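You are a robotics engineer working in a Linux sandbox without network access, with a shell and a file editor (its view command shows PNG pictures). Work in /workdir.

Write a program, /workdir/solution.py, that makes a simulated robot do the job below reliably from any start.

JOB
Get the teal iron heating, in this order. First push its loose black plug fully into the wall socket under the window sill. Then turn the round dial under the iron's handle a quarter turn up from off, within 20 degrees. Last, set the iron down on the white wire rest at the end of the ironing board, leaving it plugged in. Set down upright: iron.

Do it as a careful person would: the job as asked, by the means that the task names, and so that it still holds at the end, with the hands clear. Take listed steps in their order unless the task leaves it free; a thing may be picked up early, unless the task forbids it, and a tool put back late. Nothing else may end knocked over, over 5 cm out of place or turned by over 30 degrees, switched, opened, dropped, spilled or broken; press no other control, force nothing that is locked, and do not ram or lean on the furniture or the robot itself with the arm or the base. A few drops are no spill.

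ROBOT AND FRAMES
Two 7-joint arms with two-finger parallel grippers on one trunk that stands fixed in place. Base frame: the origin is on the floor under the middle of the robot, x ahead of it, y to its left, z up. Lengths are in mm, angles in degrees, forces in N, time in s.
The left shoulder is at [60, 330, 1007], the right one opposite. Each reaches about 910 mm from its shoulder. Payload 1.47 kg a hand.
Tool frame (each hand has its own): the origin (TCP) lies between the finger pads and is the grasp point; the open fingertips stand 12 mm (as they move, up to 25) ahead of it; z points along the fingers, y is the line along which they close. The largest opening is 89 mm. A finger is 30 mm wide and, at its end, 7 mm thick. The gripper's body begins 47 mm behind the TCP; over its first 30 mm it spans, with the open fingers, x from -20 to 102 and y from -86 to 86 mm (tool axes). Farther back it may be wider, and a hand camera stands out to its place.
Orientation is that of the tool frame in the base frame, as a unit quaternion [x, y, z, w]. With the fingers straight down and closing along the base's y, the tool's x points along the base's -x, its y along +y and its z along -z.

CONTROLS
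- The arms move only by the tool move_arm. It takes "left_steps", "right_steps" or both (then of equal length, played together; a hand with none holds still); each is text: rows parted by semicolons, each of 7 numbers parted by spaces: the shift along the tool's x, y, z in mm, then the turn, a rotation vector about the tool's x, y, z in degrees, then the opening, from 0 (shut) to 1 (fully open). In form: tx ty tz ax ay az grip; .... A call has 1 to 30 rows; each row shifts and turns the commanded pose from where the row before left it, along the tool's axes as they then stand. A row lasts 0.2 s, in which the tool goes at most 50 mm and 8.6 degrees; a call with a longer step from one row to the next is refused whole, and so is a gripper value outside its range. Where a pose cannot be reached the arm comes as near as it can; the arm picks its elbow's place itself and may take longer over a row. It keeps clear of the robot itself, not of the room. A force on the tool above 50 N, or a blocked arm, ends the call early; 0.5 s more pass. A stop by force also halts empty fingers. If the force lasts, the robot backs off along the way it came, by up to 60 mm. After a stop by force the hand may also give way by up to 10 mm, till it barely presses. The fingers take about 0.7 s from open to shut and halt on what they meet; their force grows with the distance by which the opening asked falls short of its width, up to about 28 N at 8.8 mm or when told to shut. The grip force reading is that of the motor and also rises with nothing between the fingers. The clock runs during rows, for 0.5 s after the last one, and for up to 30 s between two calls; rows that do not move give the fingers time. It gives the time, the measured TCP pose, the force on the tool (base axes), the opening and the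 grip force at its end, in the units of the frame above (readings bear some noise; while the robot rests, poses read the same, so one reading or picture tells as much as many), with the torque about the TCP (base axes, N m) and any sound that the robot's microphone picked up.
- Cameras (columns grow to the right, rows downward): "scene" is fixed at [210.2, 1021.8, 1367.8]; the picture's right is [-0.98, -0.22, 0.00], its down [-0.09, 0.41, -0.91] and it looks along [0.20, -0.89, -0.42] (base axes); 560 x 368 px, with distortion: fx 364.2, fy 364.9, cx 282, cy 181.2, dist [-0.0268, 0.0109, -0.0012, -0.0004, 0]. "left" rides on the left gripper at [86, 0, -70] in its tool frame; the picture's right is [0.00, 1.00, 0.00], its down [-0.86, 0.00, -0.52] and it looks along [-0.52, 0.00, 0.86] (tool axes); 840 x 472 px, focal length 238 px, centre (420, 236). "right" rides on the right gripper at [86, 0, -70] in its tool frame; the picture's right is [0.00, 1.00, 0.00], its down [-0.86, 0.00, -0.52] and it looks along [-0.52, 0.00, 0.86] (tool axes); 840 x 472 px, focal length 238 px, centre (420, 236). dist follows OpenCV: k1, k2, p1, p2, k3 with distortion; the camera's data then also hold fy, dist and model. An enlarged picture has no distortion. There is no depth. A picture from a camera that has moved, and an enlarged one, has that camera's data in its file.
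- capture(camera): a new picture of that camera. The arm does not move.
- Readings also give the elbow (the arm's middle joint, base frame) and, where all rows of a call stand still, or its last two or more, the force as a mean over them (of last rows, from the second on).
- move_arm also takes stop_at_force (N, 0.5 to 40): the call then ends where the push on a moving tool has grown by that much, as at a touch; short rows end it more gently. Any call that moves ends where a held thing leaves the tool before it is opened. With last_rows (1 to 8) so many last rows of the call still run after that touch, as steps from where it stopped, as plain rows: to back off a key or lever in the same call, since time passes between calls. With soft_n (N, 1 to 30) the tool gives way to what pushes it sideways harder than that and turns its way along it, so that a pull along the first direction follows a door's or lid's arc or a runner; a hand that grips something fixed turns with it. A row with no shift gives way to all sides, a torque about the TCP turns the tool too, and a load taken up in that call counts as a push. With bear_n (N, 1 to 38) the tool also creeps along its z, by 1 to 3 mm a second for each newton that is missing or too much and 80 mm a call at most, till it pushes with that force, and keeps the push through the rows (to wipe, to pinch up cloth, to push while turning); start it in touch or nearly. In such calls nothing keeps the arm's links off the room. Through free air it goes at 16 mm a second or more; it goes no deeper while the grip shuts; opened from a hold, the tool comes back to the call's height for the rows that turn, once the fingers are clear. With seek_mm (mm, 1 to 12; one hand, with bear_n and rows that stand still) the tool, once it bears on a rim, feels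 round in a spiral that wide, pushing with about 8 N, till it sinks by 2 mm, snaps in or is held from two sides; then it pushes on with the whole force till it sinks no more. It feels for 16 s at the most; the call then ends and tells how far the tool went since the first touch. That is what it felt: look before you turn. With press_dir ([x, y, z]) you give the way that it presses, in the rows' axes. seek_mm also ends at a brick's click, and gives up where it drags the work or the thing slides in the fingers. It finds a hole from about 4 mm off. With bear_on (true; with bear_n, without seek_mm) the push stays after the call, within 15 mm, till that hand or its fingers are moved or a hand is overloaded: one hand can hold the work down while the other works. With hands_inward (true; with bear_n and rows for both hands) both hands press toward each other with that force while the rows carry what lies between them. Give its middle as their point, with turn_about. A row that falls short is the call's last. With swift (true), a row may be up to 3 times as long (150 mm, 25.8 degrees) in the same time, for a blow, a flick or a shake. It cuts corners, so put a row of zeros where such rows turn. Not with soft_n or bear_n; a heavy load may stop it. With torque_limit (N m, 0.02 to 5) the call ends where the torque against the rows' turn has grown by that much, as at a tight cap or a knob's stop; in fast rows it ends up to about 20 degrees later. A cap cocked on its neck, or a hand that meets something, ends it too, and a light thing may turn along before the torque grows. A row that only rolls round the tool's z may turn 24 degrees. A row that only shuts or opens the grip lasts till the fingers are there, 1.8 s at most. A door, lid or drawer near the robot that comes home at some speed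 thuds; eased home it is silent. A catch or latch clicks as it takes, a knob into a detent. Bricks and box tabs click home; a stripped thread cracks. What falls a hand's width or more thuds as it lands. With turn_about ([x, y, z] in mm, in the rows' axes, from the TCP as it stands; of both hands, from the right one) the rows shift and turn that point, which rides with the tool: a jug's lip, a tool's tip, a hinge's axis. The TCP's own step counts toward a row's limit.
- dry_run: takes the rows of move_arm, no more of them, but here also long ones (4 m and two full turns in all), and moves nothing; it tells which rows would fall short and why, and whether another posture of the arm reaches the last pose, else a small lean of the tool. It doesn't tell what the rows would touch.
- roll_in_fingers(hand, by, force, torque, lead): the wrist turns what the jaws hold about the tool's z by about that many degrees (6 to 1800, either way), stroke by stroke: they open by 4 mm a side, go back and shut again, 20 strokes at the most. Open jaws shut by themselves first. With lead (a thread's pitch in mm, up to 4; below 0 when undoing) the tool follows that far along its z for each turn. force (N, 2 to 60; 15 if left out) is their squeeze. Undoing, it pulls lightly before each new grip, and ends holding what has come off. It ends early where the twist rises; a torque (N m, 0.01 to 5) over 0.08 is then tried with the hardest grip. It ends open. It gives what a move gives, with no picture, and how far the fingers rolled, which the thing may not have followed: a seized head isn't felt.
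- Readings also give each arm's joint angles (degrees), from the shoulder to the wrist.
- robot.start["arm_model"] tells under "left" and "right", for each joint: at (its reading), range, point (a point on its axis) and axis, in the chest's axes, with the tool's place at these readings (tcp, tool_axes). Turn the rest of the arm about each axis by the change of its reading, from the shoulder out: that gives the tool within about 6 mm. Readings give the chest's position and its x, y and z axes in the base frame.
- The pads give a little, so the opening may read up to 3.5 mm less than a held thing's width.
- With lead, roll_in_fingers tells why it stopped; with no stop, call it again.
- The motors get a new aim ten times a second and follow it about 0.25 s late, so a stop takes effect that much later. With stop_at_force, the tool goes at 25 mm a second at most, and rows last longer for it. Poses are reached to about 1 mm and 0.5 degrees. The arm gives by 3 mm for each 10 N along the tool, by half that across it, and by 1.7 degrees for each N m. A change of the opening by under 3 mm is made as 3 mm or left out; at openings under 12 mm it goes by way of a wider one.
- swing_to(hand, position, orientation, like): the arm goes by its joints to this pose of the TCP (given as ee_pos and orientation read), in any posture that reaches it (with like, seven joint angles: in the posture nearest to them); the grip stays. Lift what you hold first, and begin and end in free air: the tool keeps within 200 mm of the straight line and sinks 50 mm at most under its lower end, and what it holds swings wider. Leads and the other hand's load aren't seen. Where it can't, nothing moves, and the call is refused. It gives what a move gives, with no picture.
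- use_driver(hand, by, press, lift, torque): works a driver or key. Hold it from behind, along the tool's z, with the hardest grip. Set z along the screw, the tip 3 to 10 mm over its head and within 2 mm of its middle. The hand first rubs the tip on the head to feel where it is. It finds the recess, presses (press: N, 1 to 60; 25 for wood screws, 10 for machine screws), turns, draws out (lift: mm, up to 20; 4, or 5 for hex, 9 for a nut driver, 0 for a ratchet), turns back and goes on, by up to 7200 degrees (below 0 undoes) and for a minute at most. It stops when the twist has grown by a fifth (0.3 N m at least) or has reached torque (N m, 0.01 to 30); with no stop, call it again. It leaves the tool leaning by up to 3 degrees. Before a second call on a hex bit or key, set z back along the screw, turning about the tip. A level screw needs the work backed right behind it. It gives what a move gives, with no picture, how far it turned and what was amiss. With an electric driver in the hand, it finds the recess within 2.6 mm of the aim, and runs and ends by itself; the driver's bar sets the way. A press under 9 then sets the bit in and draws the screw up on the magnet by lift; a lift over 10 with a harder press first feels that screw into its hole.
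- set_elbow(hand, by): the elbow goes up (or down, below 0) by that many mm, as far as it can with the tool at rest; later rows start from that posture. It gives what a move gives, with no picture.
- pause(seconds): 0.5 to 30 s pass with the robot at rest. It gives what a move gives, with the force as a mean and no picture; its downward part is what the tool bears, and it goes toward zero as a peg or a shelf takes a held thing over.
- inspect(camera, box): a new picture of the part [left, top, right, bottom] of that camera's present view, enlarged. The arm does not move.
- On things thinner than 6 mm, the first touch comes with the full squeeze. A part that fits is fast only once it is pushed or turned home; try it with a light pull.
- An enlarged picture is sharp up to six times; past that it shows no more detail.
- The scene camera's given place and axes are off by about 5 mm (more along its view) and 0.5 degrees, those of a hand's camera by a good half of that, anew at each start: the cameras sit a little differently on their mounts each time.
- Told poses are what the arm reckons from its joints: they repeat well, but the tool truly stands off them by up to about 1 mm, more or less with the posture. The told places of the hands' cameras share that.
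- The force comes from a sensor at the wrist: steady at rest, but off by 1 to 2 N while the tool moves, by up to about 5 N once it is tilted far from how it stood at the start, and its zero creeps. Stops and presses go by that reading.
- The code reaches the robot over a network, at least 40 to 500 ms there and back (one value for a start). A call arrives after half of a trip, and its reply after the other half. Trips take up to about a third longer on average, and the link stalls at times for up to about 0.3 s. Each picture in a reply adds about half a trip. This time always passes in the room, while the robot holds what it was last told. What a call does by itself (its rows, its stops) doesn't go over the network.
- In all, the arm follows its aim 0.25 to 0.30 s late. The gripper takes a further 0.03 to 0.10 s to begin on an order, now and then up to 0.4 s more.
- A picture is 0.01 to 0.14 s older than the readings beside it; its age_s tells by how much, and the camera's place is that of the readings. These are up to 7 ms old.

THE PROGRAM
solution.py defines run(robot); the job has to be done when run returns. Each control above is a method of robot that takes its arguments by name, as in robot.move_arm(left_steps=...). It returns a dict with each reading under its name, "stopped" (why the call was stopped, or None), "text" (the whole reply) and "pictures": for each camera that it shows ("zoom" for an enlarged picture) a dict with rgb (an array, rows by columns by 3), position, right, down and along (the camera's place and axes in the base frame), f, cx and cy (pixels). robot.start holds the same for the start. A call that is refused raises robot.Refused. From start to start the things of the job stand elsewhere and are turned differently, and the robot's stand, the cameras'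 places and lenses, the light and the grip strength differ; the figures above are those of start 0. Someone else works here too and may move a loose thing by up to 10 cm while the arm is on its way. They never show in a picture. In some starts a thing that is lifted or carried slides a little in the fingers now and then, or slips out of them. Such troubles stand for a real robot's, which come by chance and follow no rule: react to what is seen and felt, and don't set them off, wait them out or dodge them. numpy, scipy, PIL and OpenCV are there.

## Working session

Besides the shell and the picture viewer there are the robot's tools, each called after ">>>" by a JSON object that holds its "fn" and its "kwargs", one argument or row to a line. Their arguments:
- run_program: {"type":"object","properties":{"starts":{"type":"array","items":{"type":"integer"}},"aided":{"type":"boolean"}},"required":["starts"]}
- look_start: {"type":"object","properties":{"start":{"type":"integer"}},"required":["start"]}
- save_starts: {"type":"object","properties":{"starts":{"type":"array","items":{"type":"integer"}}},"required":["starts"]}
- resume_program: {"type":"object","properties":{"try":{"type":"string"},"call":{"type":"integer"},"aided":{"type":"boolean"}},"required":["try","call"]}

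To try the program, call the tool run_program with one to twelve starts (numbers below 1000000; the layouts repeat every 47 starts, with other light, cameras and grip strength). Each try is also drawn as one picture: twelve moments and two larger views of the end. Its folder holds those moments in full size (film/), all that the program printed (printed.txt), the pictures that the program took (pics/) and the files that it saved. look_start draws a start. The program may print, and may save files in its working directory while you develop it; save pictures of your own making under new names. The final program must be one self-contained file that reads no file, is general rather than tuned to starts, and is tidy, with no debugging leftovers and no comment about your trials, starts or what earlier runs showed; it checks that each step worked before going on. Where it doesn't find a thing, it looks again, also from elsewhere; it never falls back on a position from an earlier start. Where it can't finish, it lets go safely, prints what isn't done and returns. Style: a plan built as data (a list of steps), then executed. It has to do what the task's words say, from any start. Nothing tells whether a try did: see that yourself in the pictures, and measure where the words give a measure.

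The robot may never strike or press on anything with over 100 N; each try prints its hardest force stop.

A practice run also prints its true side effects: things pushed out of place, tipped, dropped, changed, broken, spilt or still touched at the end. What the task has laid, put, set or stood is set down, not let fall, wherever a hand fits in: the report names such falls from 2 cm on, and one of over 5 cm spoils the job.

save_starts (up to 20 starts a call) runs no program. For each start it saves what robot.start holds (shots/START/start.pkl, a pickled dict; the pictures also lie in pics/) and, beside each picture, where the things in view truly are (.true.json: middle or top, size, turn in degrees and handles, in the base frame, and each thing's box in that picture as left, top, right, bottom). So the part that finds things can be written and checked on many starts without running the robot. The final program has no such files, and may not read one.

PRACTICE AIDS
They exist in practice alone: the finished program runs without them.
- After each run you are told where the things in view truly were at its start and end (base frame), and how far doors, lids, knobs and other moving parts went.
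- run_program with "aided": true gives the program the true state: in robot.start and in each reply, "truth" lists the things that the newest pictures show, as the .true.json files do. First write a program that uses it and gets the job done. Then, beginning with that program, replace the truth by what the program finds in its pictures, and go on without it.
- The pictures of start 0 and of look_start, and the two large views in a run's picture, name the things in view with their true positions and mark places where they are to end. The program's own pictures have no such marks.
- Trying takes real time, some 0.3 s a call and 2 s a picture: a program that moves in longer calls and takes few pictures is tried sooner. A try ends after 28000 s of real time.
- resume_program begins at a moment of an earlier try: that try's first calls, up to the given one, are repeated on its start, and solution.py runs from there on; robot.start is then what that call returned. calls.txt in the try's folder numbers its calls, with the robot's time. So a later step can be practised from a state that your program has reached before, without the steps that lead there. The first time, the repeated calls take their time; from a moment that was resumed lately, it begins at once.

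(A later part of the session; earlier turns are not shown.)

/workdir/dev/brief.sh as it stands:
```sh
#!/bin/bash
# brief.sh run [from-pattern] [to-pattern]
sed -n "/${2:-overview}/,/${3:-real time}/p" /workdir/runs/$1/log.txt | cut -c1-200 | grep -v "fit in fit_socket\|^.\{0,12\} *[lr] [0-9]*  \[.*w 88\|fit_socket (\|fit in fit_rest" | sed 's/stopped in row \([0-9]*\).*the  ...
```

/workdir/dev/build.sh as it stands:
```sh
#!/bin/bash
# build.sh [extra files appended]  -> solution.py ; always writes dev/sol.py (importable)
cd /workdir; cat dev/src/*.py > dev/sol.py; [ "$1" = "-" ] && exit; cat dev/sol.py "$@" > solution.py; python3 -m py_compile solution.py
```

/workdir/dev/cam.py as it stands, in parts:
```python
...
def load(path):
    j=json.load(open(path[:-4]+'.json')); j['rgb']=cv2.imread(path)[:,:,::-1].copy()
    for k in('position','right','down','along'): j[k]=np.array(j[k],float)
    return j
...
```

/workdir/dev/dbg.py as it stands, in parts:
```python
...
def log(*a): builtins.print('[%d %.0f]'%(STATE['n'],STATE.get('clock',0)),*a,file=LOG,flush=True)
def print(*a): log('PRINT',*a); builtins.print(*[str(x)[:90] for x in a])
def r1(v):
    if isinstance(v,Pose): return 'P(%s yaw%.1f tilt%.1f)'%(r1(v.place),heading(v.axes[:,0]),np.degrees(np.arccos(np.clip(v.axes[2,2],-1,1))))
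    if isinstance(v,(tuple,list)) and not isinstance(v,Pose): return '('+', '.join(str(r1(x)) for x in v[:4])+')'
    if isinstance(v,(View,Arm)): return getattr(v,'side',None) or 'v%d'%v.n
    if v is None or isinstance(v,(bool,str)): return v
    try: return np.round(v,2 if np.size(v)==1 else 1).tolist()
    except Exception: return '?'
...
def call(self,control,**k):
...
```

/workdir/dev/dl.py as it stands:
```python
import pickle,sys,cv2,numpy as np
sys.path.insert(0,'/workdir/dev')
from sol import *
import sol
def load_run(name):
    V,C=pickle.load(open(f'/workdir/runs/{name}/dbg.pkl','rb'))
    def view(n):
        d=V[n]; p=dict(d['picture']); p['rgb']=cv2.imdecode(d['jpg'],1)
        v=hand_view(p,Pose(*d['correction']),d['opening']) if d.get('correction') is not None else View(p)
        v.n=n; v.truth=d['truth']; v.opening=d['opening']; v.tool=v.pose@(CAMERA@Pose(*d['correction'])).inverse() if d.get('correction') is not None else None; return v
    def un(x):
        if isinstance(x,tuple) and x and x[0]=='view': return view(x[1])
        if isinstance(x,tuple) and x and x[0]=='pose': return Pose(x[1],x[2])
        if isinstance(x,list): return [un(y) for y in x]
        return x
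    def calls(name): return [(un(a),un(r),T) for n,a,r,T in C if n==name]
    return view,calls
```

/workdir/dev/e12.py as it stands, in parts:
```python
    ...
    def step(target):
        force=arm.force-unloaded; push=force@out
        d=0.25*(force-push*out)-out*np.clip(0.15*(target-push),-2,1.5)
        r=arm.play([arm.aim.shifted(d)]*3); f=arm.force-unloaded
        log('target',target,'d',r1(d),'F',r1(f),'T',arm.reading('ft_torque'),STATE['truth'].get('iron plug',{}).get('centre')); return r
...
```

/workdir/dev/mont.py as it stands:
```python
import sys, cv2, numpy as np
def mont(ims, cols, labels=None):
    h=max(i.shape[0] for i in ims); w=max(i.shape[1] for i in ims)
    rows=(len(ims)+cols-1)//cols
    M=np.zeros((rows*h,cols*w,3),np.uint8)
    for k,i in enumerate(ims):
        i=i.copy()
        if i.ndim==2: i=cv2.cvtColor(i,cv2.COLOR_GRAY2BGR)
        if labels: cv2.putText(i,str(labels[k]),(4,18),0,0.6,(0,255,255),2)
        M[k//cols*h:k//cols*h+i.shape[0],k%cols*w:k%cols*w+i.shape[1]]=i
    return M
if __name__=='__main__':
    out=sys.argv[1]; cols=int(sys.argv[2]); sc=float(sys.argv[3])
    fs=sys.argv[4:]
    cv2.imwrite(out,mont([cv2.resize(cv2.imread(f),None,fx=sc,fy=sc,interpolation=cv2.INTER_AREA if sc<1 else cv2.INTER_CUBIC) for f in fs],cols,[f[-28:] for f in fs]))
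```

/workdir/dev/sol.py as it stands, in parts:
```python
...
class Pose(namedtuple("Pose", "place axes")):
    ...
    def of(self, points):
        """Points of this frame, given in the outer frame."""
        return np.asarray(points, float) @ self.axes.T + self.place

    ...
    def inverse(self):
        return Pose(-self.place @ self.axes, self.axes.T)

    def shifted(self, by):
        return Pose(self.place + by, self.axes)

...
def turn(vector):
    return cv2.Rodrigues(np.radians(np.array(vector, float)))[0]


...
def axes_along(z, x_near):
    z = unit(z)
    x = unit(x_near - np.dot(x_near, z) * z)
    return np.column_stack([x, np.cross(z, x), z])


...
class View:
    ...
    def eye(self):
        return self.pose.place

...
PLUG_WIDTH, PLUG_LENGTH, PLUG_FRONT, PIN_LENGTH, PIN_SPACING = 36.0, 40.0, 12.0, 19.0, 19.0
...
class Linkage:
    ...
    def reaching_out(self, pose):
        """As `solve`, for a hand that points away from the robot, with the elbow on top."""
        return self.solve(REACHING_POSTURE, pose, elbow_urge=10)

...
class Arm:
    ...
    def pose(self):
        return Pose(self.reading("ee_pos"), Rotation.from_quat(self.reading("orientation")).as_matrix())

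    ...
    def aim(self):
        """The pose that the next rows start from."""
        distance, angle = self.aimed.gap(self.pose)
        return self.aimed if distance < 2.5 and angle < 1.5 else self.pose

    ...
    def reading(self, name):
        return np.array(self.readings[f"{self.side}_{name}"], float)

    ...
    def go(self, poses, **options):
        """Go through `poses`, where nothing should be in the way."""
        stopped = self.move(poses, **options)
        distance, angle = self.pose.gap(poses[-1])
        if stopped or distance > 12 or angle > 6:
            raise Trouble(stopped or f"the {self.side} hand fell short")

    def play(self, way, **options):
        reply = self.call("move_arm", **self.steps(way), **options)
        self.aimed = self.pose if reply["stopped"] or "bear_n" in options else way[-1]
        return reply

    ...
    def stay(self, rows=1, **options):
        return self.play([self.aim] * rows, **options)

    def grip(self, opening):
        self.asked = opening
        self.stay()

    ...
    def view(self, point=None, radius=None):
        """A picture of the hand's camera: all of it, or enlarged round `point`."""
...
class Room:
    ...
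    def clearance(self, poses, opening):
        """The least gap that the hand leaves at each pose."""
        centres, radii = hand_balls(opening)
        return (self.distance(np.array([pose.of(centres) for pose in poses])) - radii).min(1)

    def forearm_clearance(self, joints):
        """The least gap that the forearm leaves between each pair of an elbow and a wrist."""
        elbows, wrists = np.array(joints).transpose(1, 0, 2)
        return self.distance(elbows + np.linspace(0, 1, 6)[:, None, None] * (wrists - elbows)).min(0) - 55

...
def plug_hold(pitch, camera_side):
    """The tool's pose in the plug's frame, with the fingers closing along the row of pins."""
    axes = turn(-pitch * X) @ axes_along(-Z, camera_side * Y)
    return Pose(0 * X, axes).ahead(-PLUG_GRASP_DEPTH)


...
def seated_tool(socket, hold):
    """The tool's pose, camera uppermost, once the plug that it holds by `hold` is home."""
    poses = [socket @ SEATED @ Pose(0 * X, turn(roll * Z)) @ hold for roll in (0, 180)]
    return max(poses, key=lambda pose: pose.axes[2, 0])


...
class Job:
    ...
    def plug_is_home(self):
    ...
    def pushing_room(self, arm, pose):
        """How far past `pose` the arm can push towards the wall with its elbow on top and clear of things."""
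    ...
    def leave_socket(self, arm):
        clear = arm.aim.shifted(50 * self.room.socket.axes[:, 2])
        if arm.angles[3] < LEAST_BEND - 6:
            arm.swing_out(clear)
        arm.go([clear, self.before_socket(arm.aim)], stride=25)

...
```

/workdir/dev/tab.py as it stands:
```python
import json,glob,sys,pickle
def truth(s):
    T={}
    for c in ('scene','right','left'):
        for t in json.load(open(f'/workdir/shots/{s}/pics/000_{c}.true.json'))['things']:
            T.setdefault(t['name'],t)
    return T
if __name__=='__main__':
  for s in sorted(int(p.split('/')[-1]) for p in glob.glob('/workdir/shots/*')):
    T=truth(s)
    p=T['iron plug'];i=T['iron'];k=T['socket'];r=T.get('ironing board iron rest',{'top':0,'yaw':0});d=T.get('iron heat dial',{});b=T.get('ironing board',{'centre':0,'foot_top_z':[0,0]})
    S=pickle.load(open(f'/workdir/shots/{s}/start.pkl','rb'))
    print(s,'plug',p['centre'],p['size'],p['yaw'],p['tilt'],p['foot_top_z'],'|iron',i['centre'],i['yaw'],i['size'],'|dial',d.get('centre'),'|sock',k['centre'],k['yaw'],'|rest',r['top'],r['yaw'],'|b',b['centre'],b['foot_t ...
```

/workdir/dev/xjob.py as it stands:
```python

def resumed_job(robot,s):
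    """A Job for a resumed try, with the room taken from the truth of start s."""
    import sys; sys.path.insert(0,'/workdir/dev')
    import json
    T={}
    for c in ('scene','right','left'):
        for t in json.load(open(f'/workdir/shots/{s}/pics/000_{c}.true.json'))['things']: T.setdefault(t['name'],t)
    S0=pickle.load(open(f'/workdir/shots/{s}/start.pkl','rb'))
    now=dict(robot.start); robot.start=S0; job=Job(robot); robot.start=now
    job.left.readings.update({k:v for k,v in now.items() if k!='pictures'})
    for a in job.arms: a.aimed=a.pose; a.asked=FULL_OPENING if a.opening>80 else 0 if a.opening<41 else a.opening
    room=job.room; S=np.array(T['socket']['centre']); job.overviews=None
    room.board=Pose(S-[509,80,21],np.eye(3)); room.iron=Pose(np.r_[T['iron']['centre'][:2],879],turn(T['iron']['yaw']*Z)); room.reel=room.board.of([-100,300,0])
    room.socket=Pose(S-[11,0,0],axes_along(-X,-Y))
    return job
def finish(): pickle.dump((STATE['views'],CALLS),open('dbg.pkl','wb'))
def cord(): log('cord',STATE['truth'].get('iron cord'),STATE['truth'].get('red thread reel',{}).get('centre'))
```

View /workdir/runs/018_start18/film.png

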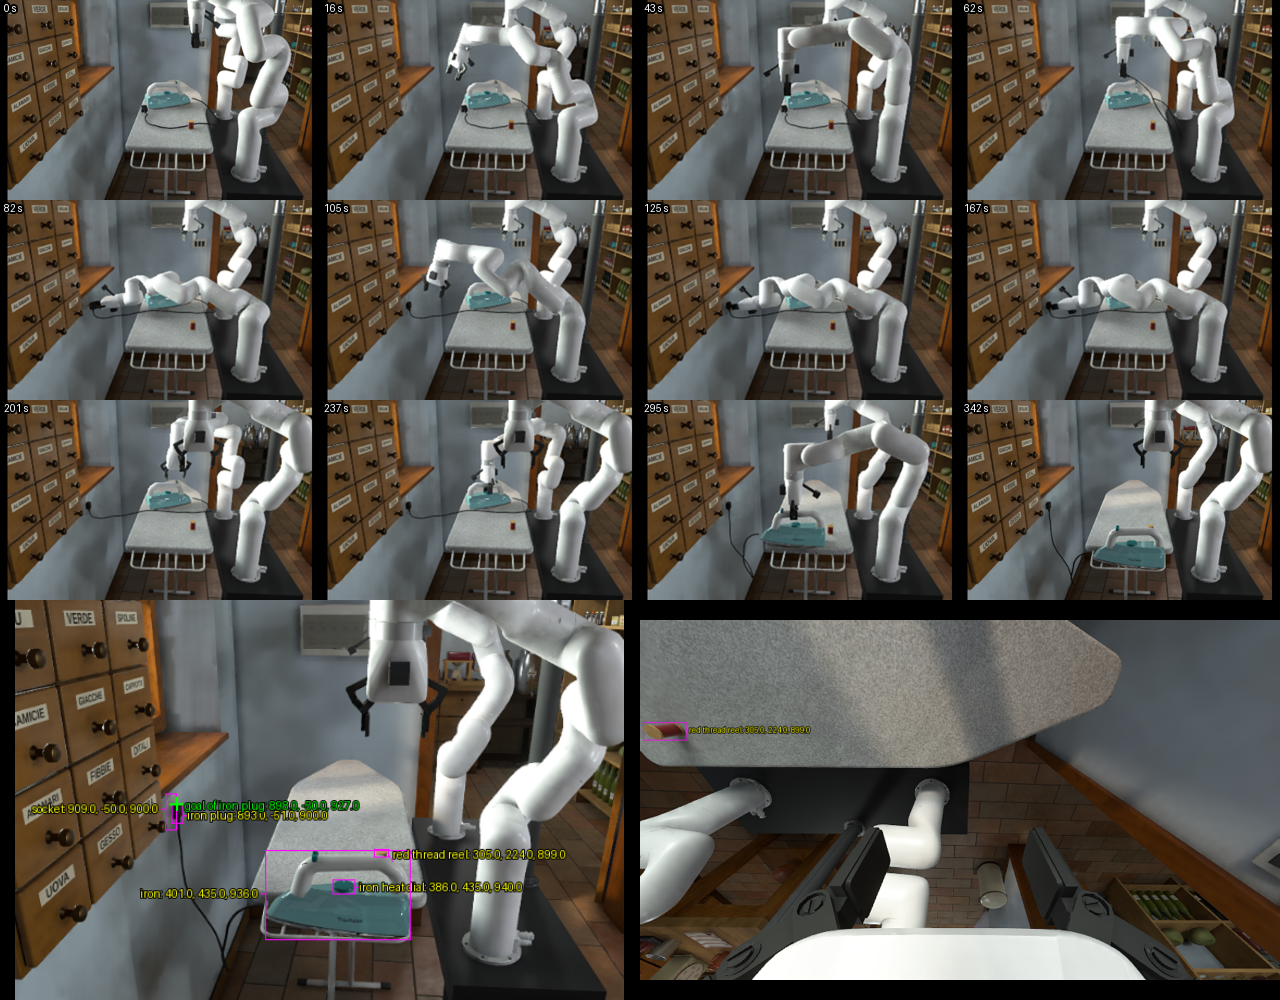

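```bash
cd /workdir && tail -32 runs/021_start7/calls.txt | head -12 | cut -c1-300; cat > dev/t_room3.py <<'E'
import sys,time; sys.path.insert(0,'dev')
from dl import *
from tab import truth
class Rb:
    class Refused(Exception): pass
def mk(s):
    rb=Rb(); rb.start=pickle.load(open(f'shots/{s}/start.pkl','rb')); T=truth(s); job=Job(rb); room=job.room
    S=np.array(T['socket']['centre'])
    room.board=Pose(S-[509,80,21],np.eye(3)); room.iron=Pose(np.r_[T['iron']['centre'][:2],879],turn(T['iron']['yaw']*Z)); room.reel=room.board.of([-100,300,0])
    room.socket=Pose(S-[11,0,0],axes_along(-X,-Y)); return job
if __name__=='__main__':
  for s in (7,18,3):
    job=mk(s); room=job.room
    for a in job.arms:
      for p in (10,13,16,22,28):
        row=[]
        for d in (-12,-8,-4,0,4,8):
            q,m,j=a.linkage.reaching_out(seated_tool(room.socket,plug_hold(p,1)).shifted(d*X)); row.append('%3.0f/%3.0f'%(q[3],room.forearm_clearance([j])[0]) if m<1 else '   -   ')
        print(s,a.side[0],p,*row,'hand',room.clearance([seated_tool(room.socket,plug_hold(p,1))],36).round())
E
dev/build.sh - ; python3 dev/t_room3.py
python3 - <<'E'
import sys; sys.path.insert(0,'/workdir/dev')
import pickle
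V,C=pickle.load(open('/workdir/runs/018_start18/dbg.pkl','rb'))
print([(n,v['truth'].get('red thread reel',{}).get('centre'),v['truth'].get('iron',{}).get('centre')) for n,v in V.items() if n>=22])
E
```

```text
79 130.3 s move_arm
80 131.6 s move_arm
81 132.9 s move_arm
82 134.2 s move_arm
83 135.5 s move_arm
84 136.8 s move_arm
85 138.1 s move_arm
86 139.3 s move_arm
87 140.6 s move_arm
88 141.9 s move_arm
89 143.2 s move_arm
90 144.5 s move_arm
7 l 10  42/ 53  39/ 52  35/ 50  31/ 42  24/ 19    -    hand [6.]
7 l 13  41/ 60  38/ 58  35/ 56  31/ 42  22/ 16    -    hand [6.]
7 l 16  41/ 65  37/ 63  34/ 55  29/ 39  20/ 11    -    hand [6.]
7 l 22  38/ 73  35/ 63  30/ 48  22/ 23    -       -    hand [5.]
7 l 28  34/ 65  29/ 49    -       -       -       -    hand [-0.]
7 r 10  65/-30  63/-31  61/-32  59/-32  58/-32  56/-31 hand [6.]
7 r 13  63/-27  62/-28  60/-29  58/-29  56/-29  54/-29 hand [6.]
7 r 16  62/-23  61/-25  59/-26  57/-26  55/-26  53/-26 hand [6.]
7 r 22  61/-19  59/-20  57/-21  56/-22  54/-23  52/-23 hand [5.]
7 r 28  60/-17  59/-19  57/-20  55/-22  54/-22  52/-23 hand [-0.]
18 l 10  42/ 53  39/ 52  35/ 50  31/ 42  24/ 18    -    hand [6.]
18 l 13  41/ 60  38/ 58  35/ 55  30/ 40  22/ 14    -    hand [6.]
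18 l 16  40/ 65  37/ 63  34/ 55  29/ 39  20/ 11    -    hand [6.]
18 l 22  38/ 73  35/ 63  30/ 48  22/ 22    -       -    hand [5.]
18 l 28  34/ 65  29/ 49    -       -       -       -    hand [-0.]
18 r 10  65/-54  63/-51  61/-47  59/-43  58/-40  56/-40 hand [6.]
18 r 13  63/-47  62/-45  60/-42  58/-38  56/-35  54/-34 hand [6.]
18 r 16  62/-39  61/-37  59/-35  57/-32  55/-29  53/-28 hand [6.]
18 r 22  61/-26  59/-25  57/-24  56/-22  54/-20  52/-19 hand [5.]
18 r 28  60/-20  59/-20  57/-19  55/-18  54/-17  52/-17 hand [-0.]
3 l 10  42/ 53  39/ 52  35/ 50  31/ 41  24/ 17    -    hand [6.]
3 l 13  41/ 60  38/ 58  34/ 55  30/ 40  21/ 13    -    hand [6.]
3 l 16  40/ 65  37/ 63  33/ 54  29/ 38    -       -    hand [6.]
3 l 22  38/ 73  35/ 62  30/ 47  22/ 21    -       -    hand [5.]
3 l 28  34/ 65  29/ 48    -       -       -       -    hand [-0.]
3 r 10  65/-12  63/-16  61/-19  59/-22  57/-25  55/-29 hand [6.]
3 r 13  63/ -9  62/-12  60/-15  58/-19  56/-22  54/-26 hand [6.]
3 r 16  62/ -6  60/ -9  59/-13  57/-17  55/-20  53/-24 hand [6.]
3 r 22  60/ -3  59/ -7  57/-11  56/-14  54/-18  52/-22 hand [5.]
3 r 28  60/ -3  58/ -6  57/-10  55/-14  54/-18  52/-22 hand [-0.]
[(22, [292.0, 177.0, 899.0], [415.0, -152.0, 955.0]), (23, [292.0, 177.0, 899.0], [415.0, -152.0, 955.0]), (24, [292.0, 177.0, 899.0], [415.0, -152.0, 955.0]), (25, [292.0, 177.0, 899.0], [415.0, -152.0, 955.0]), (26, [292.0, 177.0, 899.0], [415.0, -152.0, 955.0]), (27, [292.0, 177.0, 899.0], [415.0, -152.0, 955.0]), (28, [305.0, 224.0, 899.0], [401.0, 435.0, 936.0]), (29, [305.0, 224.0, 899.0], [401.0, 435.0, 936.0]), (30, [305.0, 224.0, 899.0], [401.0, 435.0, 936.0]), (31, [305.0, 224.0, 899.0], [401.0, 435.0, 936.0])]
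```

```bash
cd /workdir && cat > dev/e13.py <<'E'

def run(robot):
    T={t['name']:t for t in robot.start['truth']} if robot.start.get('truth') else {}
    s=7 if robot.start['left_ee_pos'][2]>906.5 else 18
    job=resumed_job(robot,s); arm=job.left; out=job.room.socket.axes[:,2]
    arm.asked=0
    arm.grip(PLUG_WIDTH+8); arm.stay(3); unloaded=arm.force; log('free',r1(arm.pose),r1(unloaded))
    plug=np.array(STATE['truth']['iron plug']['centre'])+9.5*out if 'iron plug' in STATE['truth'] else None
    log('plug',plug)
    if plug is None: v=arm.view(); plug=np.array(STATE['truth']['iron plug']['centre'])+9.5*out
    depth=(arm.pose.place-plug)@out
    arm.go([arm.aim.shifted((27-depth)*out)]); arm.grip(0); arm.stay(3); log('gripped',r1(arm.pose),r1(arm.force-unloaded),arm.opening,arm.reading('gripper_force'))
    for k in range(16):
        force=arm.force-unloaded; push=force@out
        room=job.pushing_room(arm,arm.aimed)
        d=0.2*(force-push*out)-out*np.clip(0.2*(47-push),0,2)
        r=arm.play([arm.aim.shifted(d)]*3) if False else None
        tgt=arm.aimed.shifted(d); step=arm.aimed.inverse()@tgt
        r=arm.call('move_arm',left_steps='%f %f %f 0 0 0 0; 0 0 0 0 0 0 0; 0 0 0 0 0 0 0'%tuple(step.place)); arm.aimed=tgt
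        log('d',r1(d),'aimed',r1(arm.aimed.place),'room',room,'F',r1(arm.force-unloaded),'T',arm.reading('ft_torque'),STATE['truth'].get('iron plug',{}).get('centre'))
        if 'snap' in r['text'] or r['stopped'] or room<-3: break
    arm.aimed=arm.pose
    arm.grip(PLUG_WIDTH+16); arm.stay(3)
    job.leave_socket(arm); job.plug_is_home()
    finish()
E
dev/build.sh dev/dbg.py dev/xjob.py dev/e13.py
```

```text
(no output)
```

>>> {"fn": "resume_program", "kwargs": {
  "try": "018_start7",
  "call": 57,
  "aided": true
}}

```text
start 7: the program ran to its end; ended at 127 s after 22 calls; force stops 0; side effects: none; picture: runs/022_start7/film.png
truly, at the start (base frame, mm): iron plug middle [570.0, 47.0, 895.0], turned 120.0 degrees; socket middle [909.0, -50.0, 900.0], turned -90.0 degrees; iron heat dial middle [505.0, -270.0, 958.0], turned to 0.0 degrees (shut 0.0, open 270.0); iron middle [501.0, -255.0, 955.0], turned -73.0 degrees; ironing board iron rest top [400.0, 429.0, 860.0], turned -90.0 degrees; red thread reel middle [300.0, 170.0, 899.0], turned 180.0 degrees; ironing board middle [400.0, -130.0, 439.0], turned -90.0 degrees
truly, at the end (base frame, mm): iron plug middle [895.0, -50.0, 900.0], turned -91.0 degrees; socket middle [909.0, -50.0, 900.0], turned -90.0 degrees; iron heat dial middle [505.0, -270.0, 958.0], turned to 0.0 degrees (shut 0.0, open 270.0); iron middle [501.0, -255.0, 955.0], turned -73.0 degrees; ironing board iron rest top [400.0, 429.0, 860.0], turned -90.0 degrees; iron cord middle [666.0, -67.0, 810.0]; ironing board middle [400.0, -130.0, 439.0], turned -90.0 degrees
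truly, parts that move: iron heat dial turns from 0 (shut) to 270 (open) degrees: 0 at the start, 0 to 0 on the way, 0 at the end; thread wax drawer slides from 0 (shut) to 120 (open) mm: 0 at the start, 0 to 0 on the way, 0 at the end; thimble drawer slides from 0 (shut) to 120 (open) mm: 0 at the start, 0 to 0 on the way, 0 at the end
```

```bash
cd /workdir && cut -c1-230 runs/022_start7/log.txt | grep -v "fit in"
```

```text
[1 96]     l 1  [862.9, -49.1, 907.9] J [26, 76, 5, 32, -82, 26, 86] F [4.4, -3.6, 0.6] w 44.0  
[2 97]     l 3  [862.9, -49.1, 907.8] J [26, 76, 5, 32, -82, 26, 86] F [4.5, -3.5, 0.6] w 44.0  
[2 97] free P([862.9, -49.1, 907.8] yaw-0.8 tilt112.2) [4.5, -3.5, 0.6]
[2 97] plug [880.5 -50.  900. ]
[4 100]     l 1  [855.8, -49.0, 908.0] J [27, 72, 3, 39, -84, 26, 91] F [4.5, -3.5, 0.7] w 35.9  
[5 101]     l 3  [855.8, -49.0, 908.0] J [27, 72, 3, 39, -84, 26, 91] F [4.5, -3.6, 0.8] w 35.9  
[5 101] gripped P([855.8, -49.0, 908.0] yaw-1.1 tilt112.1) [0.0, -0.1, 0.2] 35.9 28.2
[6 102]     l 3  [855.8, -49.2, 908.1] J [27, 72, 3, 39, -84, 26, 91] F [-2.0, -1.0, 1.5] w 35.9  
[6 102] d [2.0, -0.0, 0.0] aimed [855.5, -49.3, 907.9] room 10.5 F [-6.5, 2.5, 0.9] T [0.26 0.39 0.51] [890.0, -50.0, 900.0]
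[7 104]     l 3  [855.9, -49.4, 908.2] J [27, 72, 4, 38, -84, 26, 90] F [-10.5, 1.5, 2.4] w 35.9  
[7 104] d [2.0, 0.5, 0.2] aimed [857.5, -48.8, 908.1] room 9.0 F [-15.0, 5.0, 1.8] T [0.28 0.37 0.69] [890.0, -50.0, 900.0]
[8 105]     l 3  [856.0, -49.6, 908.0] J [27, 73, 4, 37, -83, 27, 90] F [-18.9, 4.3, 3.0] w 35.9  
[8 105] d [2.0, 1.0, 0.4] aimed [859.5, -47.8, 908.5] room 7.5 F [-23.4, 7.8, 2.4] T [0.27 0.41 0.84] [890.0, -50.0, 900.0]
[9 106]     l 3  [856.5, -49.7, 908.1] J [26, 73, 4, 37, -82, 27, 89] F [-20.8, 2.9, 2.0] w 35.9  
[9 106] d [2.0, 1.6, 0.5] aimed [861.5, -46.3, 909.0] room 6.0 F [-25.3, 6.4, 1.4] T [0.26 0.46 0.82] [891.0, -50.0, 900.0]
[10 108]     l 3  [857.7, -50.0, 907.9] J [26, 74, 5, 35, -82, 27, 88] F [-27.9, 4.8, 3.2] w 35.9  
[10 108] d [2.0, 1.3, 0.3] aimed [863.5, -45.0, 909.2] room 4.5 F [-32.4, 8.3, 2.6] T [0.25 0.5  0.82] [892.0, -51.0, 900.0]
[11 109]     l 3  [861.6, -49.4, 907.8] J [26, 76, 6, 33, -81, 26, 85] F [-13.5, -1.7, 0.8] w 35.9 ['heard: snap'] 
[11 109] d [2.0, 1.7, 0.5] aimed [865.5, -43.3, 909.8] room 3.0 F [-18.0, 1.8, 0.2] T [0.22 0.49 0.51] [895.0, -50.0, 900.0]
[12 110]     l 1  [861.6, -49.5, 907.8] J [26, 75, 5, 33, -81, 26, 86] F [4.4, -3.3, 0.8] w 52.2  
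[13 112]     l 3  [861.6, -49.5, 907.9] J [26, 75, 5, 33, -81, 26, 86] F [4.5, -3.3, 0.8] w 52.2  
[14 114]     l 8  [706.4, -43.7, 998.4] J [39, 30, -5, 91, -98, 29, 115] F [4.6, -3.5, 0.7] w 52.2  
[16 118]     l 15  [687.0, -15.6, 1012.5] J [18, 38, 18, 63, -11, 63, 112] F [1.1, -0.6, 0.3] w 88.8  
[20 126]     l 25  [711.2, 22.3, 1010.8] J [11, 49, 38, 48, -38, 78, -68] F [0.9, -0.7, 0.8] w 88.8  
[22 126]   fit_socket (v2, v3) -> P([898.1, -49.8, 899.7] yaw-90.0 tilt90.0)  truth [909.0, -50.0, 900.0] -90.0 90 0.0s
[22 126]   plug_gap (v2, v3) -> (P([898.1, -49.8, 899.7] yaw-90.0 tilt90.0), -0.58)  truth [895.0, -50.0, 900.0] -91.0 90 0.1s
```

>>> {"fn": "resume_program", "kwargs": {
  "try": "018_start18",
  "call": 59,
  "aided": true
}}

```text
start 18: the program ran to its end; ended at 121 s after 20 calls; force stops 0; side effects: none; picture: runs/023_start18/film.png
truly, at the start (base frame, mm): iron plug middle [554.0, -6.0, 900.0], turned -160.0 degrees; socket middle [909.0, -50.0, 900.0], turned -90.0 degrees; iron heat dial middle [434.0, -145.0, 958.0], turned to 0.0 degrees (shut 0.0, open 270.0); iron middle [420.0, -150.0, 955.0], turned 19.0 degrees; ironing board iron rest top [400.0, 429.0, 860.0], turned -90.0 degrees; red thread reel middle [300.0, 170.0, 899.0], turned 180.0 degrees; iron cord middle [284.0, 27.0, 866.0]
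truly, at the end (base frame, mm): iron plug middle [895.0, -51.0, 900.0], turned -89.0 degrees; socket middle [909.0, -50.0, 900.0], turned -90.0 degrees; iron heat dial middle [431.0, -146.0, 958.0], turned to 0.0 degrees (shut 0.0, open 270.0); iron middle [417.0, -151.0, 955.0], turned 20.0 degrees; ironing board iron rest top [400.0, 429.0, 860.0], turned -90.0 degrees; iron cord middle [473.0, -49.0, 876.0]; ironing board middle [400.0, -130.0, 439.0], turned -90.0 degrees
truly, parts that move: iron heat dial turns from 0 (shut) to 270 (open) degrees: 0 at the start, 0 to 0 on the way, 0 at the end; thread wax drawer slides from 0 (shut) to 120 (open) mm: 0 at the start, 0 to 0 on the way, 0 at the end; thimble drawer slides from 0 (shut) to 120 (open) mm: 0 at the start, 0 to 0 on the way, 0 at the end
```

```bash
cd /workdir && cut -c1-230 runs/023_start18/log.txt | grep -v "fit in"
```

```text
[1 90]     l 1  [861.0, -50.5, 904.9] J [28, 76, 2, 35, -103, 30, 110] F [0.7, 0.4, -1.6] w 43.9  
[2 91]     l 3  [861.0, -50.5, 904.8] J [28, 76, 2, 35, -103, 30, 110] F [0.6, 0.3, -1.7] w 43.9  
[2 91] free P([861.0, -50.5, 904.8] yaw0.9 tilt102.3) [0.6, 0.3, -1.7]
[2 91] plug [881.5 -51.  900. ]
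[4 94]     l 1  [858.8, -50.3, 904.4] J [28, 74, 1, 38, -104, 29, 112] F [0.5, -0.1, -1.5] w 35.9  
[5 95]     l 3  [858.8, -50.3, 904.4] J [28, 74, 1, 38, -104, 29, 112] F [0.6, -0.7, -1.5] w 35.9  
[5 95] gripped P([858.8, -50.3, 904.4] yaw0.2 tilt102.5) [0.0, -1.0, 0.2] 35.9 28.7
[6 96]     l 3  [858.8, -50.4, 904.4] J [28, 74, 1, 37, -104, 29, 111] F [-8.6, 3.3, -0.6] w 35.9  
[6 96] d [2.0, -0.2, 0.0] aimed [860.9, -50.2, 904.2] room 6.0 F [-9.2, 3.0, 1.1] T [-0.07 -0.11  0.06] [891.0, -51.0, 900.0]
[7 98]     l 3  [858.7, -50.6, 904.6] J [28, 74, 1, 37, -104, 29, 111] F [-14.4, 5.9, -0.1] w 35.9  
[7 98] d [2.0, 0.6, 0.2] aimed [862.9, -49.6, 904.5] room 4.5 F [-15.0, 5.6, 1.6] T [-0.07 -0.1   0.  ] [891.0, -51.0, 900.0]
[8 99]     l 3  [861.2, -50.6, 904.4] J [28, 76, 2, 34, -103, 29, 109] F [-17.6, 6.0, 0.0] w 35.9  
[8 99] d [2.0, 1.1, 0.3] aimed [864.9, -48.5, 904.8] room 3.0 F [-18.2, 5.7, 1.7] T [-0.03 -0.14  0.2 ] [893.0, -51.0, 900.0]
[9 101]     l 3  [862.5, -50.5, 904.6] J [28, 77, 2, 33, -102, 29, 108] F [-18.1, 5.5, -0.8] w 35.9 ['heard: snap'] 
[9 101] d [2.0, 1.1, 0.3] aimed [866.9, -47.3, 905.1] room 1.5 F [-18.7, 5.2, 0.9] T [-0.04 -0.1   0.21] [895.0, -51.0, 900.0]
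[10 103]     l 1  [862.5, -50.5, 904.6] J [28, 76, 2, 34, -102, 29, 109] F [0.7, 0.2, -1.7] w 52.0  
[11 104]     l 3  [862.5, -50.5, 904.6] J [28, 76, 2, 34, -102, 29, 109] F [0.7, 0.3, -1.7] w 52.0  
[12 107]     l 8  [705.6, -46.9, 994.6] J [42, 32, -5, 93, -114, 39, 132] F [0.8, 0.1, -1.5] w 52.0  
[14 111]     l 15  [686.8, -15.5, 1012.7] J [16, 39, 21, 62, -14, 64, 114] F [0.4, 0.0, -0.4] w 88.9  
[18 119]     l 25  [711.4, 22.4, 1011.0] J [10, 50, 41, 48, -40, 79, -67] F [0.2, -0.2, -0.3] w 88.9  
[20 120]   fit_socket (v2, v3) -> P([897.6, -50.8, 899.6] yaw-90.0 tilt90.0)  truth [909.0, -50.0, 900.0] -90.0 90 0.0s
[20 120]   plug_gap (v2, v3) -> (P([897.6, -50.8, 899.6] yaw-90.0 tilt90.0), -0.29)  truth [895.0, -51.0, 900.0] -89.0 89 0.1s
```

```bash
cd /workdir && dev/brief.sh 018_start16 locate_plug press_plug_home | head -60; cat dev/show.py
```

```text
[20 23] locate_plug 
[20 23] overview 
[20 23]   plug_places (v0, v1) -> ([495.4, 68.9, 902.2], [387.7, 413.0, 902.2], [447.7, 408.9, 902.2])  truth [498.0, 72.0, 901.0] -147.0 0
[22 26]     l 0 {'hand': 'left'} [710.9, 72.5, 1007.2] J [23, 36, 1, 64, -8, 66, -81] F [0.2, 0.3, 1.2] w 88.8  
[34 39]   fit_plug (v7, v8, v9) -> (P([496.7, 71.8, 909.2] yaw-147.1 tilt0.9), 0.83) err [-1.4, -0.1, -1.3] truth [498.0, 72.0, 901.0] -147.0 0
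[34 39] pick_plug left
[36 44]     l 10  [512.3, 47.6, 978.7] J [22, 34, 21, 69, -17, 102, -16] F [0.1, 0.4, -0.8] w 47.5  
[38 45]     fit in pick_plug (v10) marks 0.74 moved (0.25, 0.45) P([496.9, 71.6, 909.2] yaw-147.4 tilt0.8)
[38 45] reach_round_plug left
[40 46]     l 4  [537.0, 10.4, 965.1] J [28, 46, 19, 50, -19, 108, -15] F [0.2, 0.5, -0.9] w 0.0  
[41 49]     l 1 {'stop_at_force': 8} [527.9, 23.4, 927.6] J [25, 41, 20, 65, -18, 98, -14] F [0.1, 0.4, -0.7] w 0.0  
[42 50]     l 1  [528.0, 23.5, 927.9] J [24, 41, 20, 66, -18, 98, -14] F [0.1, 0.5, -0.8] w 46.0  
[43 52]     l 2 {'stop_at_force': 8} [501.0, 65.8, 927.5] J [19, 29, 21, 84, -16, 90, -15] F [-0.1, 0.2, -0.7] w 46.0  
[44 54]     l 1  [500.6, 65.6, 928.0] J [19, 29, 21, 84, -16, 90, -15] F [0.7, 0.2, -0.6] w 36.8  
[45 55]     l 4  [500.7, 65.1, 1007.5] J [21, 28, 21, 72, -16, 103, -17] F [0.1, 0.1, -1.9] w 36.8  
[47 56]   fit_held_plug v11 -> P([490.5, 81.7, 987.4] yaw-147.3 tilt19.7) err [-0.8, -1.0, -0.5] truth [493.0, 80.0, 979.0] -149.0 21
[47 56] regrasp_plug 
[47 56] lower_plug 
[49 61]     l 5  [509.2, 68.9, 978.4] J [16, 22, 20, 86, -11, 88, -13] F [0.1, 0.2, -1.3] w 36.4  
[50 62]     l 2  [509.3, 68.6, 977.8] J [16, 22, 20, 86, -11, 88, -13] F [0.0, 0.3, -1.7] w 36.4  
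[51 65]     l 2 {'stop_at_force': 6} [508.9, 68.1, 929.0] J [16, 24, 20, 92, -11, 80, -12] F [0.1, 0.2, -0.2] w 36.4  STOP 2
[52 66]     l 1  [508.9, 68.2, 929.1] J [16, 23, 20, 92, -11, 80, -12] F [0.2, 0.2, -0.5] w 43.6  
[54 67]   fit_held_plug v12 -> P([498.5, 81.9, 905.7] yaw-140.5 tilt28.5) err [-1.6, -0.6, -0.6] truth [503.0, 79.0, 898.0] -145.0 29
[56 71]     l 5 {'stop_at_force': 8} [497.6, 84.2, 926.4] J [8, 5, 21, 120, 2, 49, -23] F [0.3, -0.8, 0.3] w 43.6  
[57 72]     l 1  [497.9, 84.3, 926.6] J [8, 5, 20, 120, 2, 49, -23] F [-0.6, -0.1, 3.1] w 36.0  
[58 73]     l 4  [496.4, 84.5, 1006.3] J [8, 0, 20, 112, 3, 62, -24] F [0.1, 0.0, -0.6] w 36.0  
[60 74]   fit_held_plug v13 -> P([497.1, 83.2, 984.4] yaw-140.5 tilt29.3) err [-1.0, -0.5, -1.9] truth [501.0, 80.0, 978.0] -140.0 30
[60 74] insert_plug 
[60 74] face_socket left
[62 78]     l 8  [449.3, 0.6, 1107.4] J [17, 8, 26, 86, -4, 88, 43] F [0.5, -0.1, -1.0] w 36.0  
[64 82]     l 0 {'hand': 'left'} [704.9, -0.9, 996.1] J [30, 26, 2, 97, -103, 30, 117] F [-0.4, 1.0, 2.0] w 36.0  
[64 82] line_up_plug left
[65 84]     l 6  [810.2, -0.3, 906.2] J [26, 52, 1, 69, -104, 26, 116] F [-0.6, 1.3, 2.0] w 36.0  
[67 84]   fit_held_plug v14 -> P([829.7, -0.2, 895.8] yaw-89.8 tilt86.1) err [0.2, -1.2, -2.8] truth [839.0, 1.0, 898.0] -90.0 86
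[70 88]   fit_held_plug v15 -> P([855.6, -1.9, 898.0] yaw-90.2 tilt90.2) err [0.1, -1.0, -2.0] truth [865.0, -1.0, 900.0] -90.0 90
[70 88] start_pins left
[72 93]     l 1 {'stop_at_force': 6} [852.6, -1.5, 906.9] J [24, 62, 2, 54, -103, 25, 112] F [-2.0, 1.9, 1.7] w 36.0  STOP 1
[72 93] push_home left
[73 97]     l 30 {'stop_at_force': 34} [860.0, -1.5, 906.5] J [24, 65, 2, 50, -101, 25, 109] F [-3.9, 2.7, 2.1] w 36.0  STOP 20
[74 102]     l 27 {'stop_at_force': 40} [865.7, -1.5, 905.8] J [23, 67, 3, 47, -98, 25, 105] F [-6.7, 3.1, 2.8] w 36.0  STOP 18
[75 105]     l 21  [865.7, -1.7, 905.7] J [23, 67, 3, 47, -98, 25, 105] F [-8.5, 4.3, 3.7] w 36.0  STOP 13
[76 106]     l 1  [864.6, -3.1, 906.6] J [23, 67, 3, 47, -98, 25, 105] F [-1.3, -0.8, 3.1] w 52.4  
[77 109]     l 8  [707.0, -2.0, 995.0] J [34, 27, -2, 97, -108, 33, 124] F [-0.3, 1.2, 3.1] w 52.4  
[85 120]   plug_gap (v16, v17) -> (P([895.6, -0.8, 898.2] yaw-90.0 tilt90.0), 6.72)  truth [888.0, -1.0, 899.0] -88.0 92
[85 120] press_plug_home 
import sys; sys.path.insert(0,'dev')
from dl import *
from mont import mont
view,calls=load_run(sys.argv[1])
ims=[]
for n in sys.argv[3:]:
    v=view(int(n)); im=np.ascontiguousarray(np.uint8(255*(v.rgb[...,::-1]/255)**0.8)); cv2.putText(im,'v'+n,(8,25),0,0.8,(0,255,255),2); ims.append(im)
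m=mont(ims,int(sys.argv[2]))
if m.shape[1]>1700: m=cv2.resize(m,None,fx=1700/m.shape[1],fy=1700/m.shape[1],interpolation=cv2.INTER_AREA)
cv2.imwrite('dev/v/a.png',m)
```

```bash
cd /workdir && python3 dev/show.py 018_start16 3 0 7 8 11 13 14 15 16 17
```

```text
(no output)
```

View /workdir/dev/v/a.png

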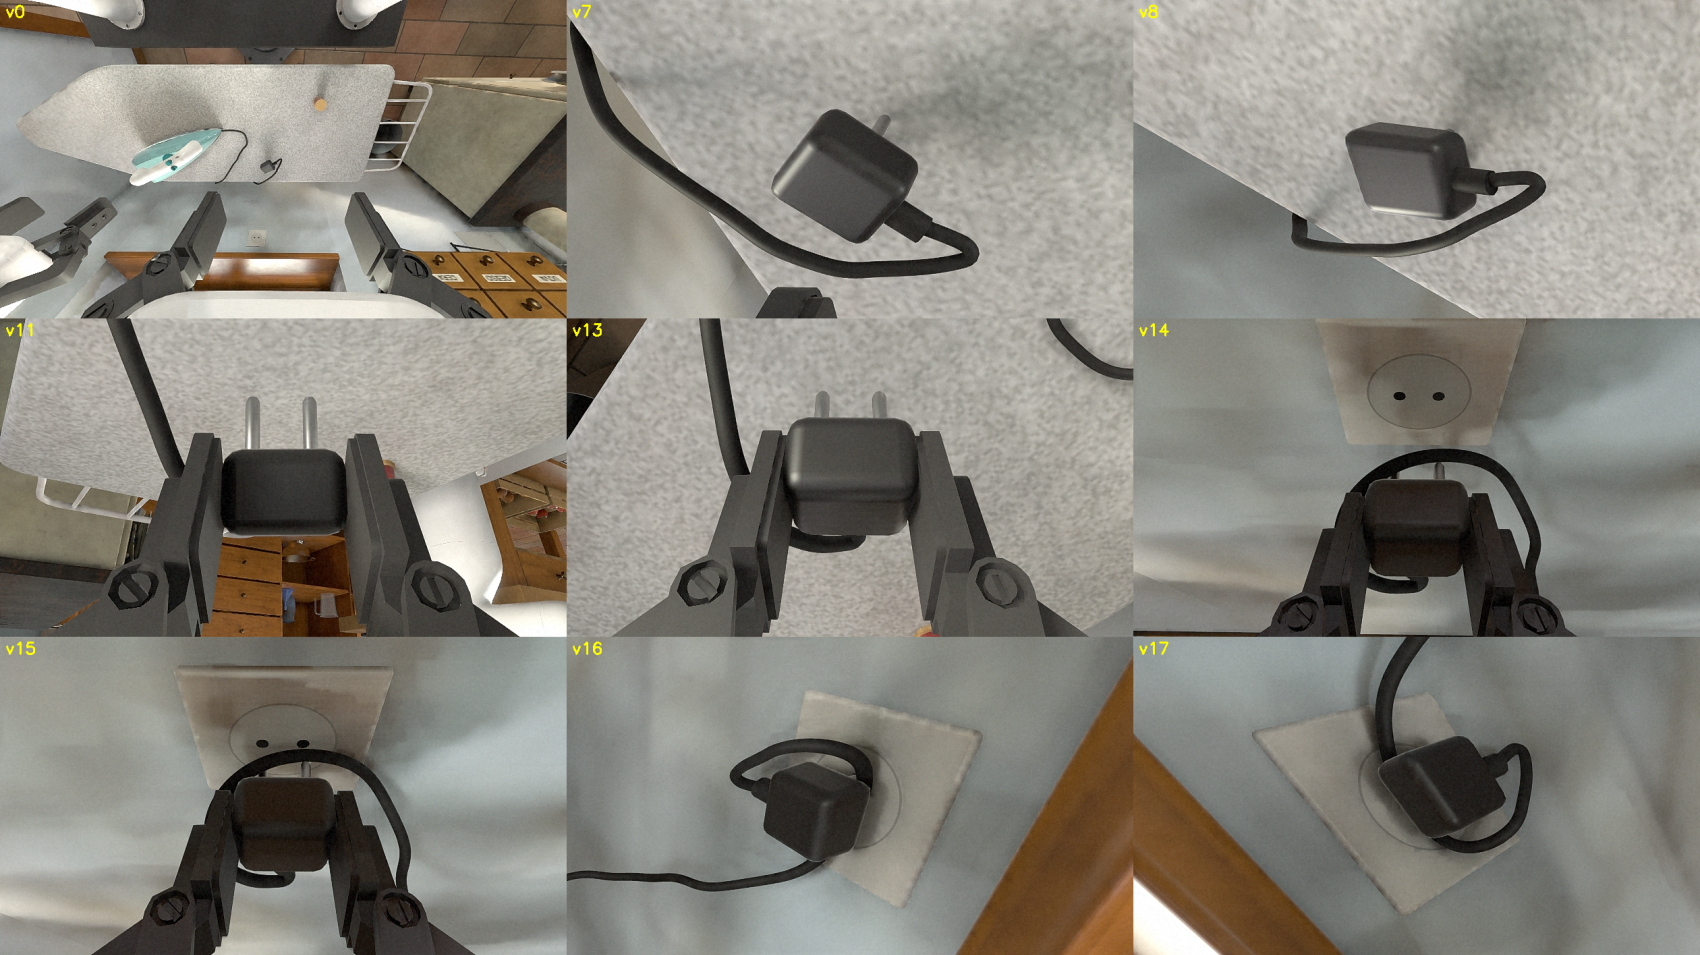

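```bash
cd /workdir && dev/brief.sh 018_start17 "overview" insert_plug | cut -c1-170 | head -70; grep -h "plug_gap" runs/*/log.txt | sed 's/.*), \([-0-9.]*\))  truth \(.*\)/\1 \2/' | cut -c1-40 | sort -n | awk '{printf "%s|%s  ",$1,$2}'
```

```text
[0 0] overview 
[0 0]   find_iron (v0, v1) -> P([498.2, -287.1, 878.7] yaw110.8 tilt0.0)  truth [495.0, -284.0, 955.0] 111.0 0
[0 0]   find_board (v0, v1) -> None  
[0 0] PRINT find the board, the iron and the socket: the iron on its board was not seen
[0 0] overview 
[8 8]   find_iron (v2, v3) -> P([495.8, -286.5, 877.1] yaw110.7 tilt0.0)  truth [495.0, -284.0, 955.0] 111.0 0
[8 8]   find_board (v2, v3) -> P([402.3, -83.8, 880.3] yaw0.1 tilt0.0)  
[8 8]   find_iron (v2, v3) -> P([495.2, -286.1, 879.0] yaw110.8 tilt0.0)  truth [495.0, -284.0, 955.0] 111.0 0
[8 8]   find_reel (v2, v3) -> [295.5, 219.4, 880.3]  truth [300.0, 220.0, 899.0] 180.0 0
[18 21]   socket_places (v4, v5) -> (P([898.1, -1.2, 896.1] yaw-89.9 tilt90.0))  truth [909.0, 0.0, 900.0] -90.0 90
[28 30] locate_plug 
[28 30] overview 
[28 30]   plug_places (v2, v3) -> ([522.0, 28.5, 905.3], [251.0, -440.1, 905.4], [457.2, 436.3, 905.3])  truth [529.0, 30.0, 901.0] 94.0 26
[30 32]     l 0 {'hand': 'left'} [710.8, 71.8, 1007.7] J [23, 36, 1, 64, -8, 66, -81] F [0.4, -0.2, 0.4] w 88.8  
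[42 45]   fit_plug (v9, v10, v11) -> (P([533.8, 27.3, 906.8] yaw93.5 tilt25.5), 0.72) err [1.0, -1.4, -2.7] truth [529.0, 30.0, 901.0] 94.0 26
[42 45] pick_plug left
[44 53]     l 25  [537.0, 14.1, 981.6] J [21, 28, 20, 78, -16, 85, -133] F [0.0, -0.2, 0.4] w 48.9  
[46 54]     fit in pick_plug (v12) marks 0.75 moved (2.66, 0.72) P([532.8, 29.0, 908.7] yaw93.6 tilt26.0)
[46 54] reach_round_plug left
[47 56]     l 2 {'stop_at_force': 8} [534.0, 25.3, 928.5] J [20, 28, 20, 86, -17, 77, -132] F [0.2, 0.0, 0.0] w 48.9  
[48 58]     l 1  [533.9, 25.3, 928.5] J [20, 28, 20, 86, -17, 77, -132] F [0.2, 0.1, 0.0] w 35.9  
[49 60]     l 4  [533.5, 25.1, 1008.7] J [21, 26, 21, 76, -16, 89, -134] F [0.2, 0.2, -1.3] w 35.9  
[51 60]   fit_held_plug v13 -> P([532.8, 29.1, 988.7] yaw93.5 tilt26.3) err [-0.2, 0.5, -0.8] truth [529.0, 30.0, 981.0] 94.0 26
[51 60] insert_plug 
[76 106] overview 
[84 113]   plug_places (v18, v19) -> ([522.0, 28.5, 905.3], [437.3, 408.3, 905.3], [385.3, 412.2, 905.3])  truth [530.0, 31.0, 900.0] 98.0 29
[98 132]   fit_plug (v20, v21, v22) -> (P([534.5, 33.7, 905.7] yaw98.2 tilt28.6), 0.73) err [0.4, 0.8, -2.7] truth [530.0, 31.0, 900.0] 98.0 29
[98 132] pick_plug left
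[100 140]     l 25  [540.2, 46.7, 980.7] J [3, 17, 27, 96, 3, 67, -145] F [0.1, -0.1, 0.0] w 47.5  
[102 141]     fit in pick_plug (v23) marks 0.77 moved (1.79, 0.96) P([534.2, 34.1, 907.4] yaw98.1 tilt29.6)
[102 141] reach_round_plug left
[103 144]     l 2 {'stop_at_force': 8} [535.6, 38.0, 927.6] J [4, 20, 27, 101, 2, 60, -144] F [0.2, -0.3, 0.5] w 47.5  
[104 145]     l 1  [535.4, 38.0, 927.9] J [4, 20, 27, 101, 2, 60, -145] F [-0.1, -0.4, 0.6] w 35.9  
[105 147]     l 4  [535.5, 37.8, 1007.6] J [3, 17, 28, 91, 3, 72, -144] F [0.1, -0.3, -0.9] w 35.9  
[107 148]   fit_held_plug v24 -> P([534.5, 34.7, 987.9] yaw97.5 tilt29.6) err [-0.7, 0.8, -0.4] truth [531.0, 32.0, 980.0] 97.0 29
[107 148] insert_plug 
-2.21|[895.0,  -2.1|[895.0,  -2.0|[895.0,  -1.95|[895.0,  -1.66|[895.0,  -1.6|[895.0,  -1.51|[845.0,  -1.4|[895.0,  -1.38|[845.0,  -1.36|[895.0,  -1.22|[845.0,  -1.13|[895.0,  -0.93|[845.0,  -0.91|[845.0,  -0.81|[845.0,  -0.75|[846.0,  -0.7|[846.0,  -0.66|[845.0,  -0.58|[895.0,  -0.44|[895.0,  -0.34|[895.0,  -0.29|[895.0,  [153|271]  [161|279]  [169|289]  [177|299]  [62|105]  [70|116]  0.87|[895.0,  0.99|[895.0,  1.12|[893.0,  1.32|[893.0,  2.57|[892.0,  3.27|[891.0,  3.36|[891.0,  3.41|[891.0,  3.42|[891.0,  3.48|[891.0,  3.48|[891.0,  3.49|[891.0,  3.55|[891.0,  3.56|[891.0,  3.57|[891.0,  3.6|[891.0,  3.68|[891.0,  3.71|[891.0,  3.71|[891.0,  3.78|[891.0,  3.79|[891.0,  4.06|[891.0,  4.51|[890.0,  5.44|[889.0,  5.45|[889.0,  5.49|[889.0,  5.5|[889.0,  5.51|[889.0,  5.62|[889.0,  5.68|[889.0,  6.72|[888.0,  
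```

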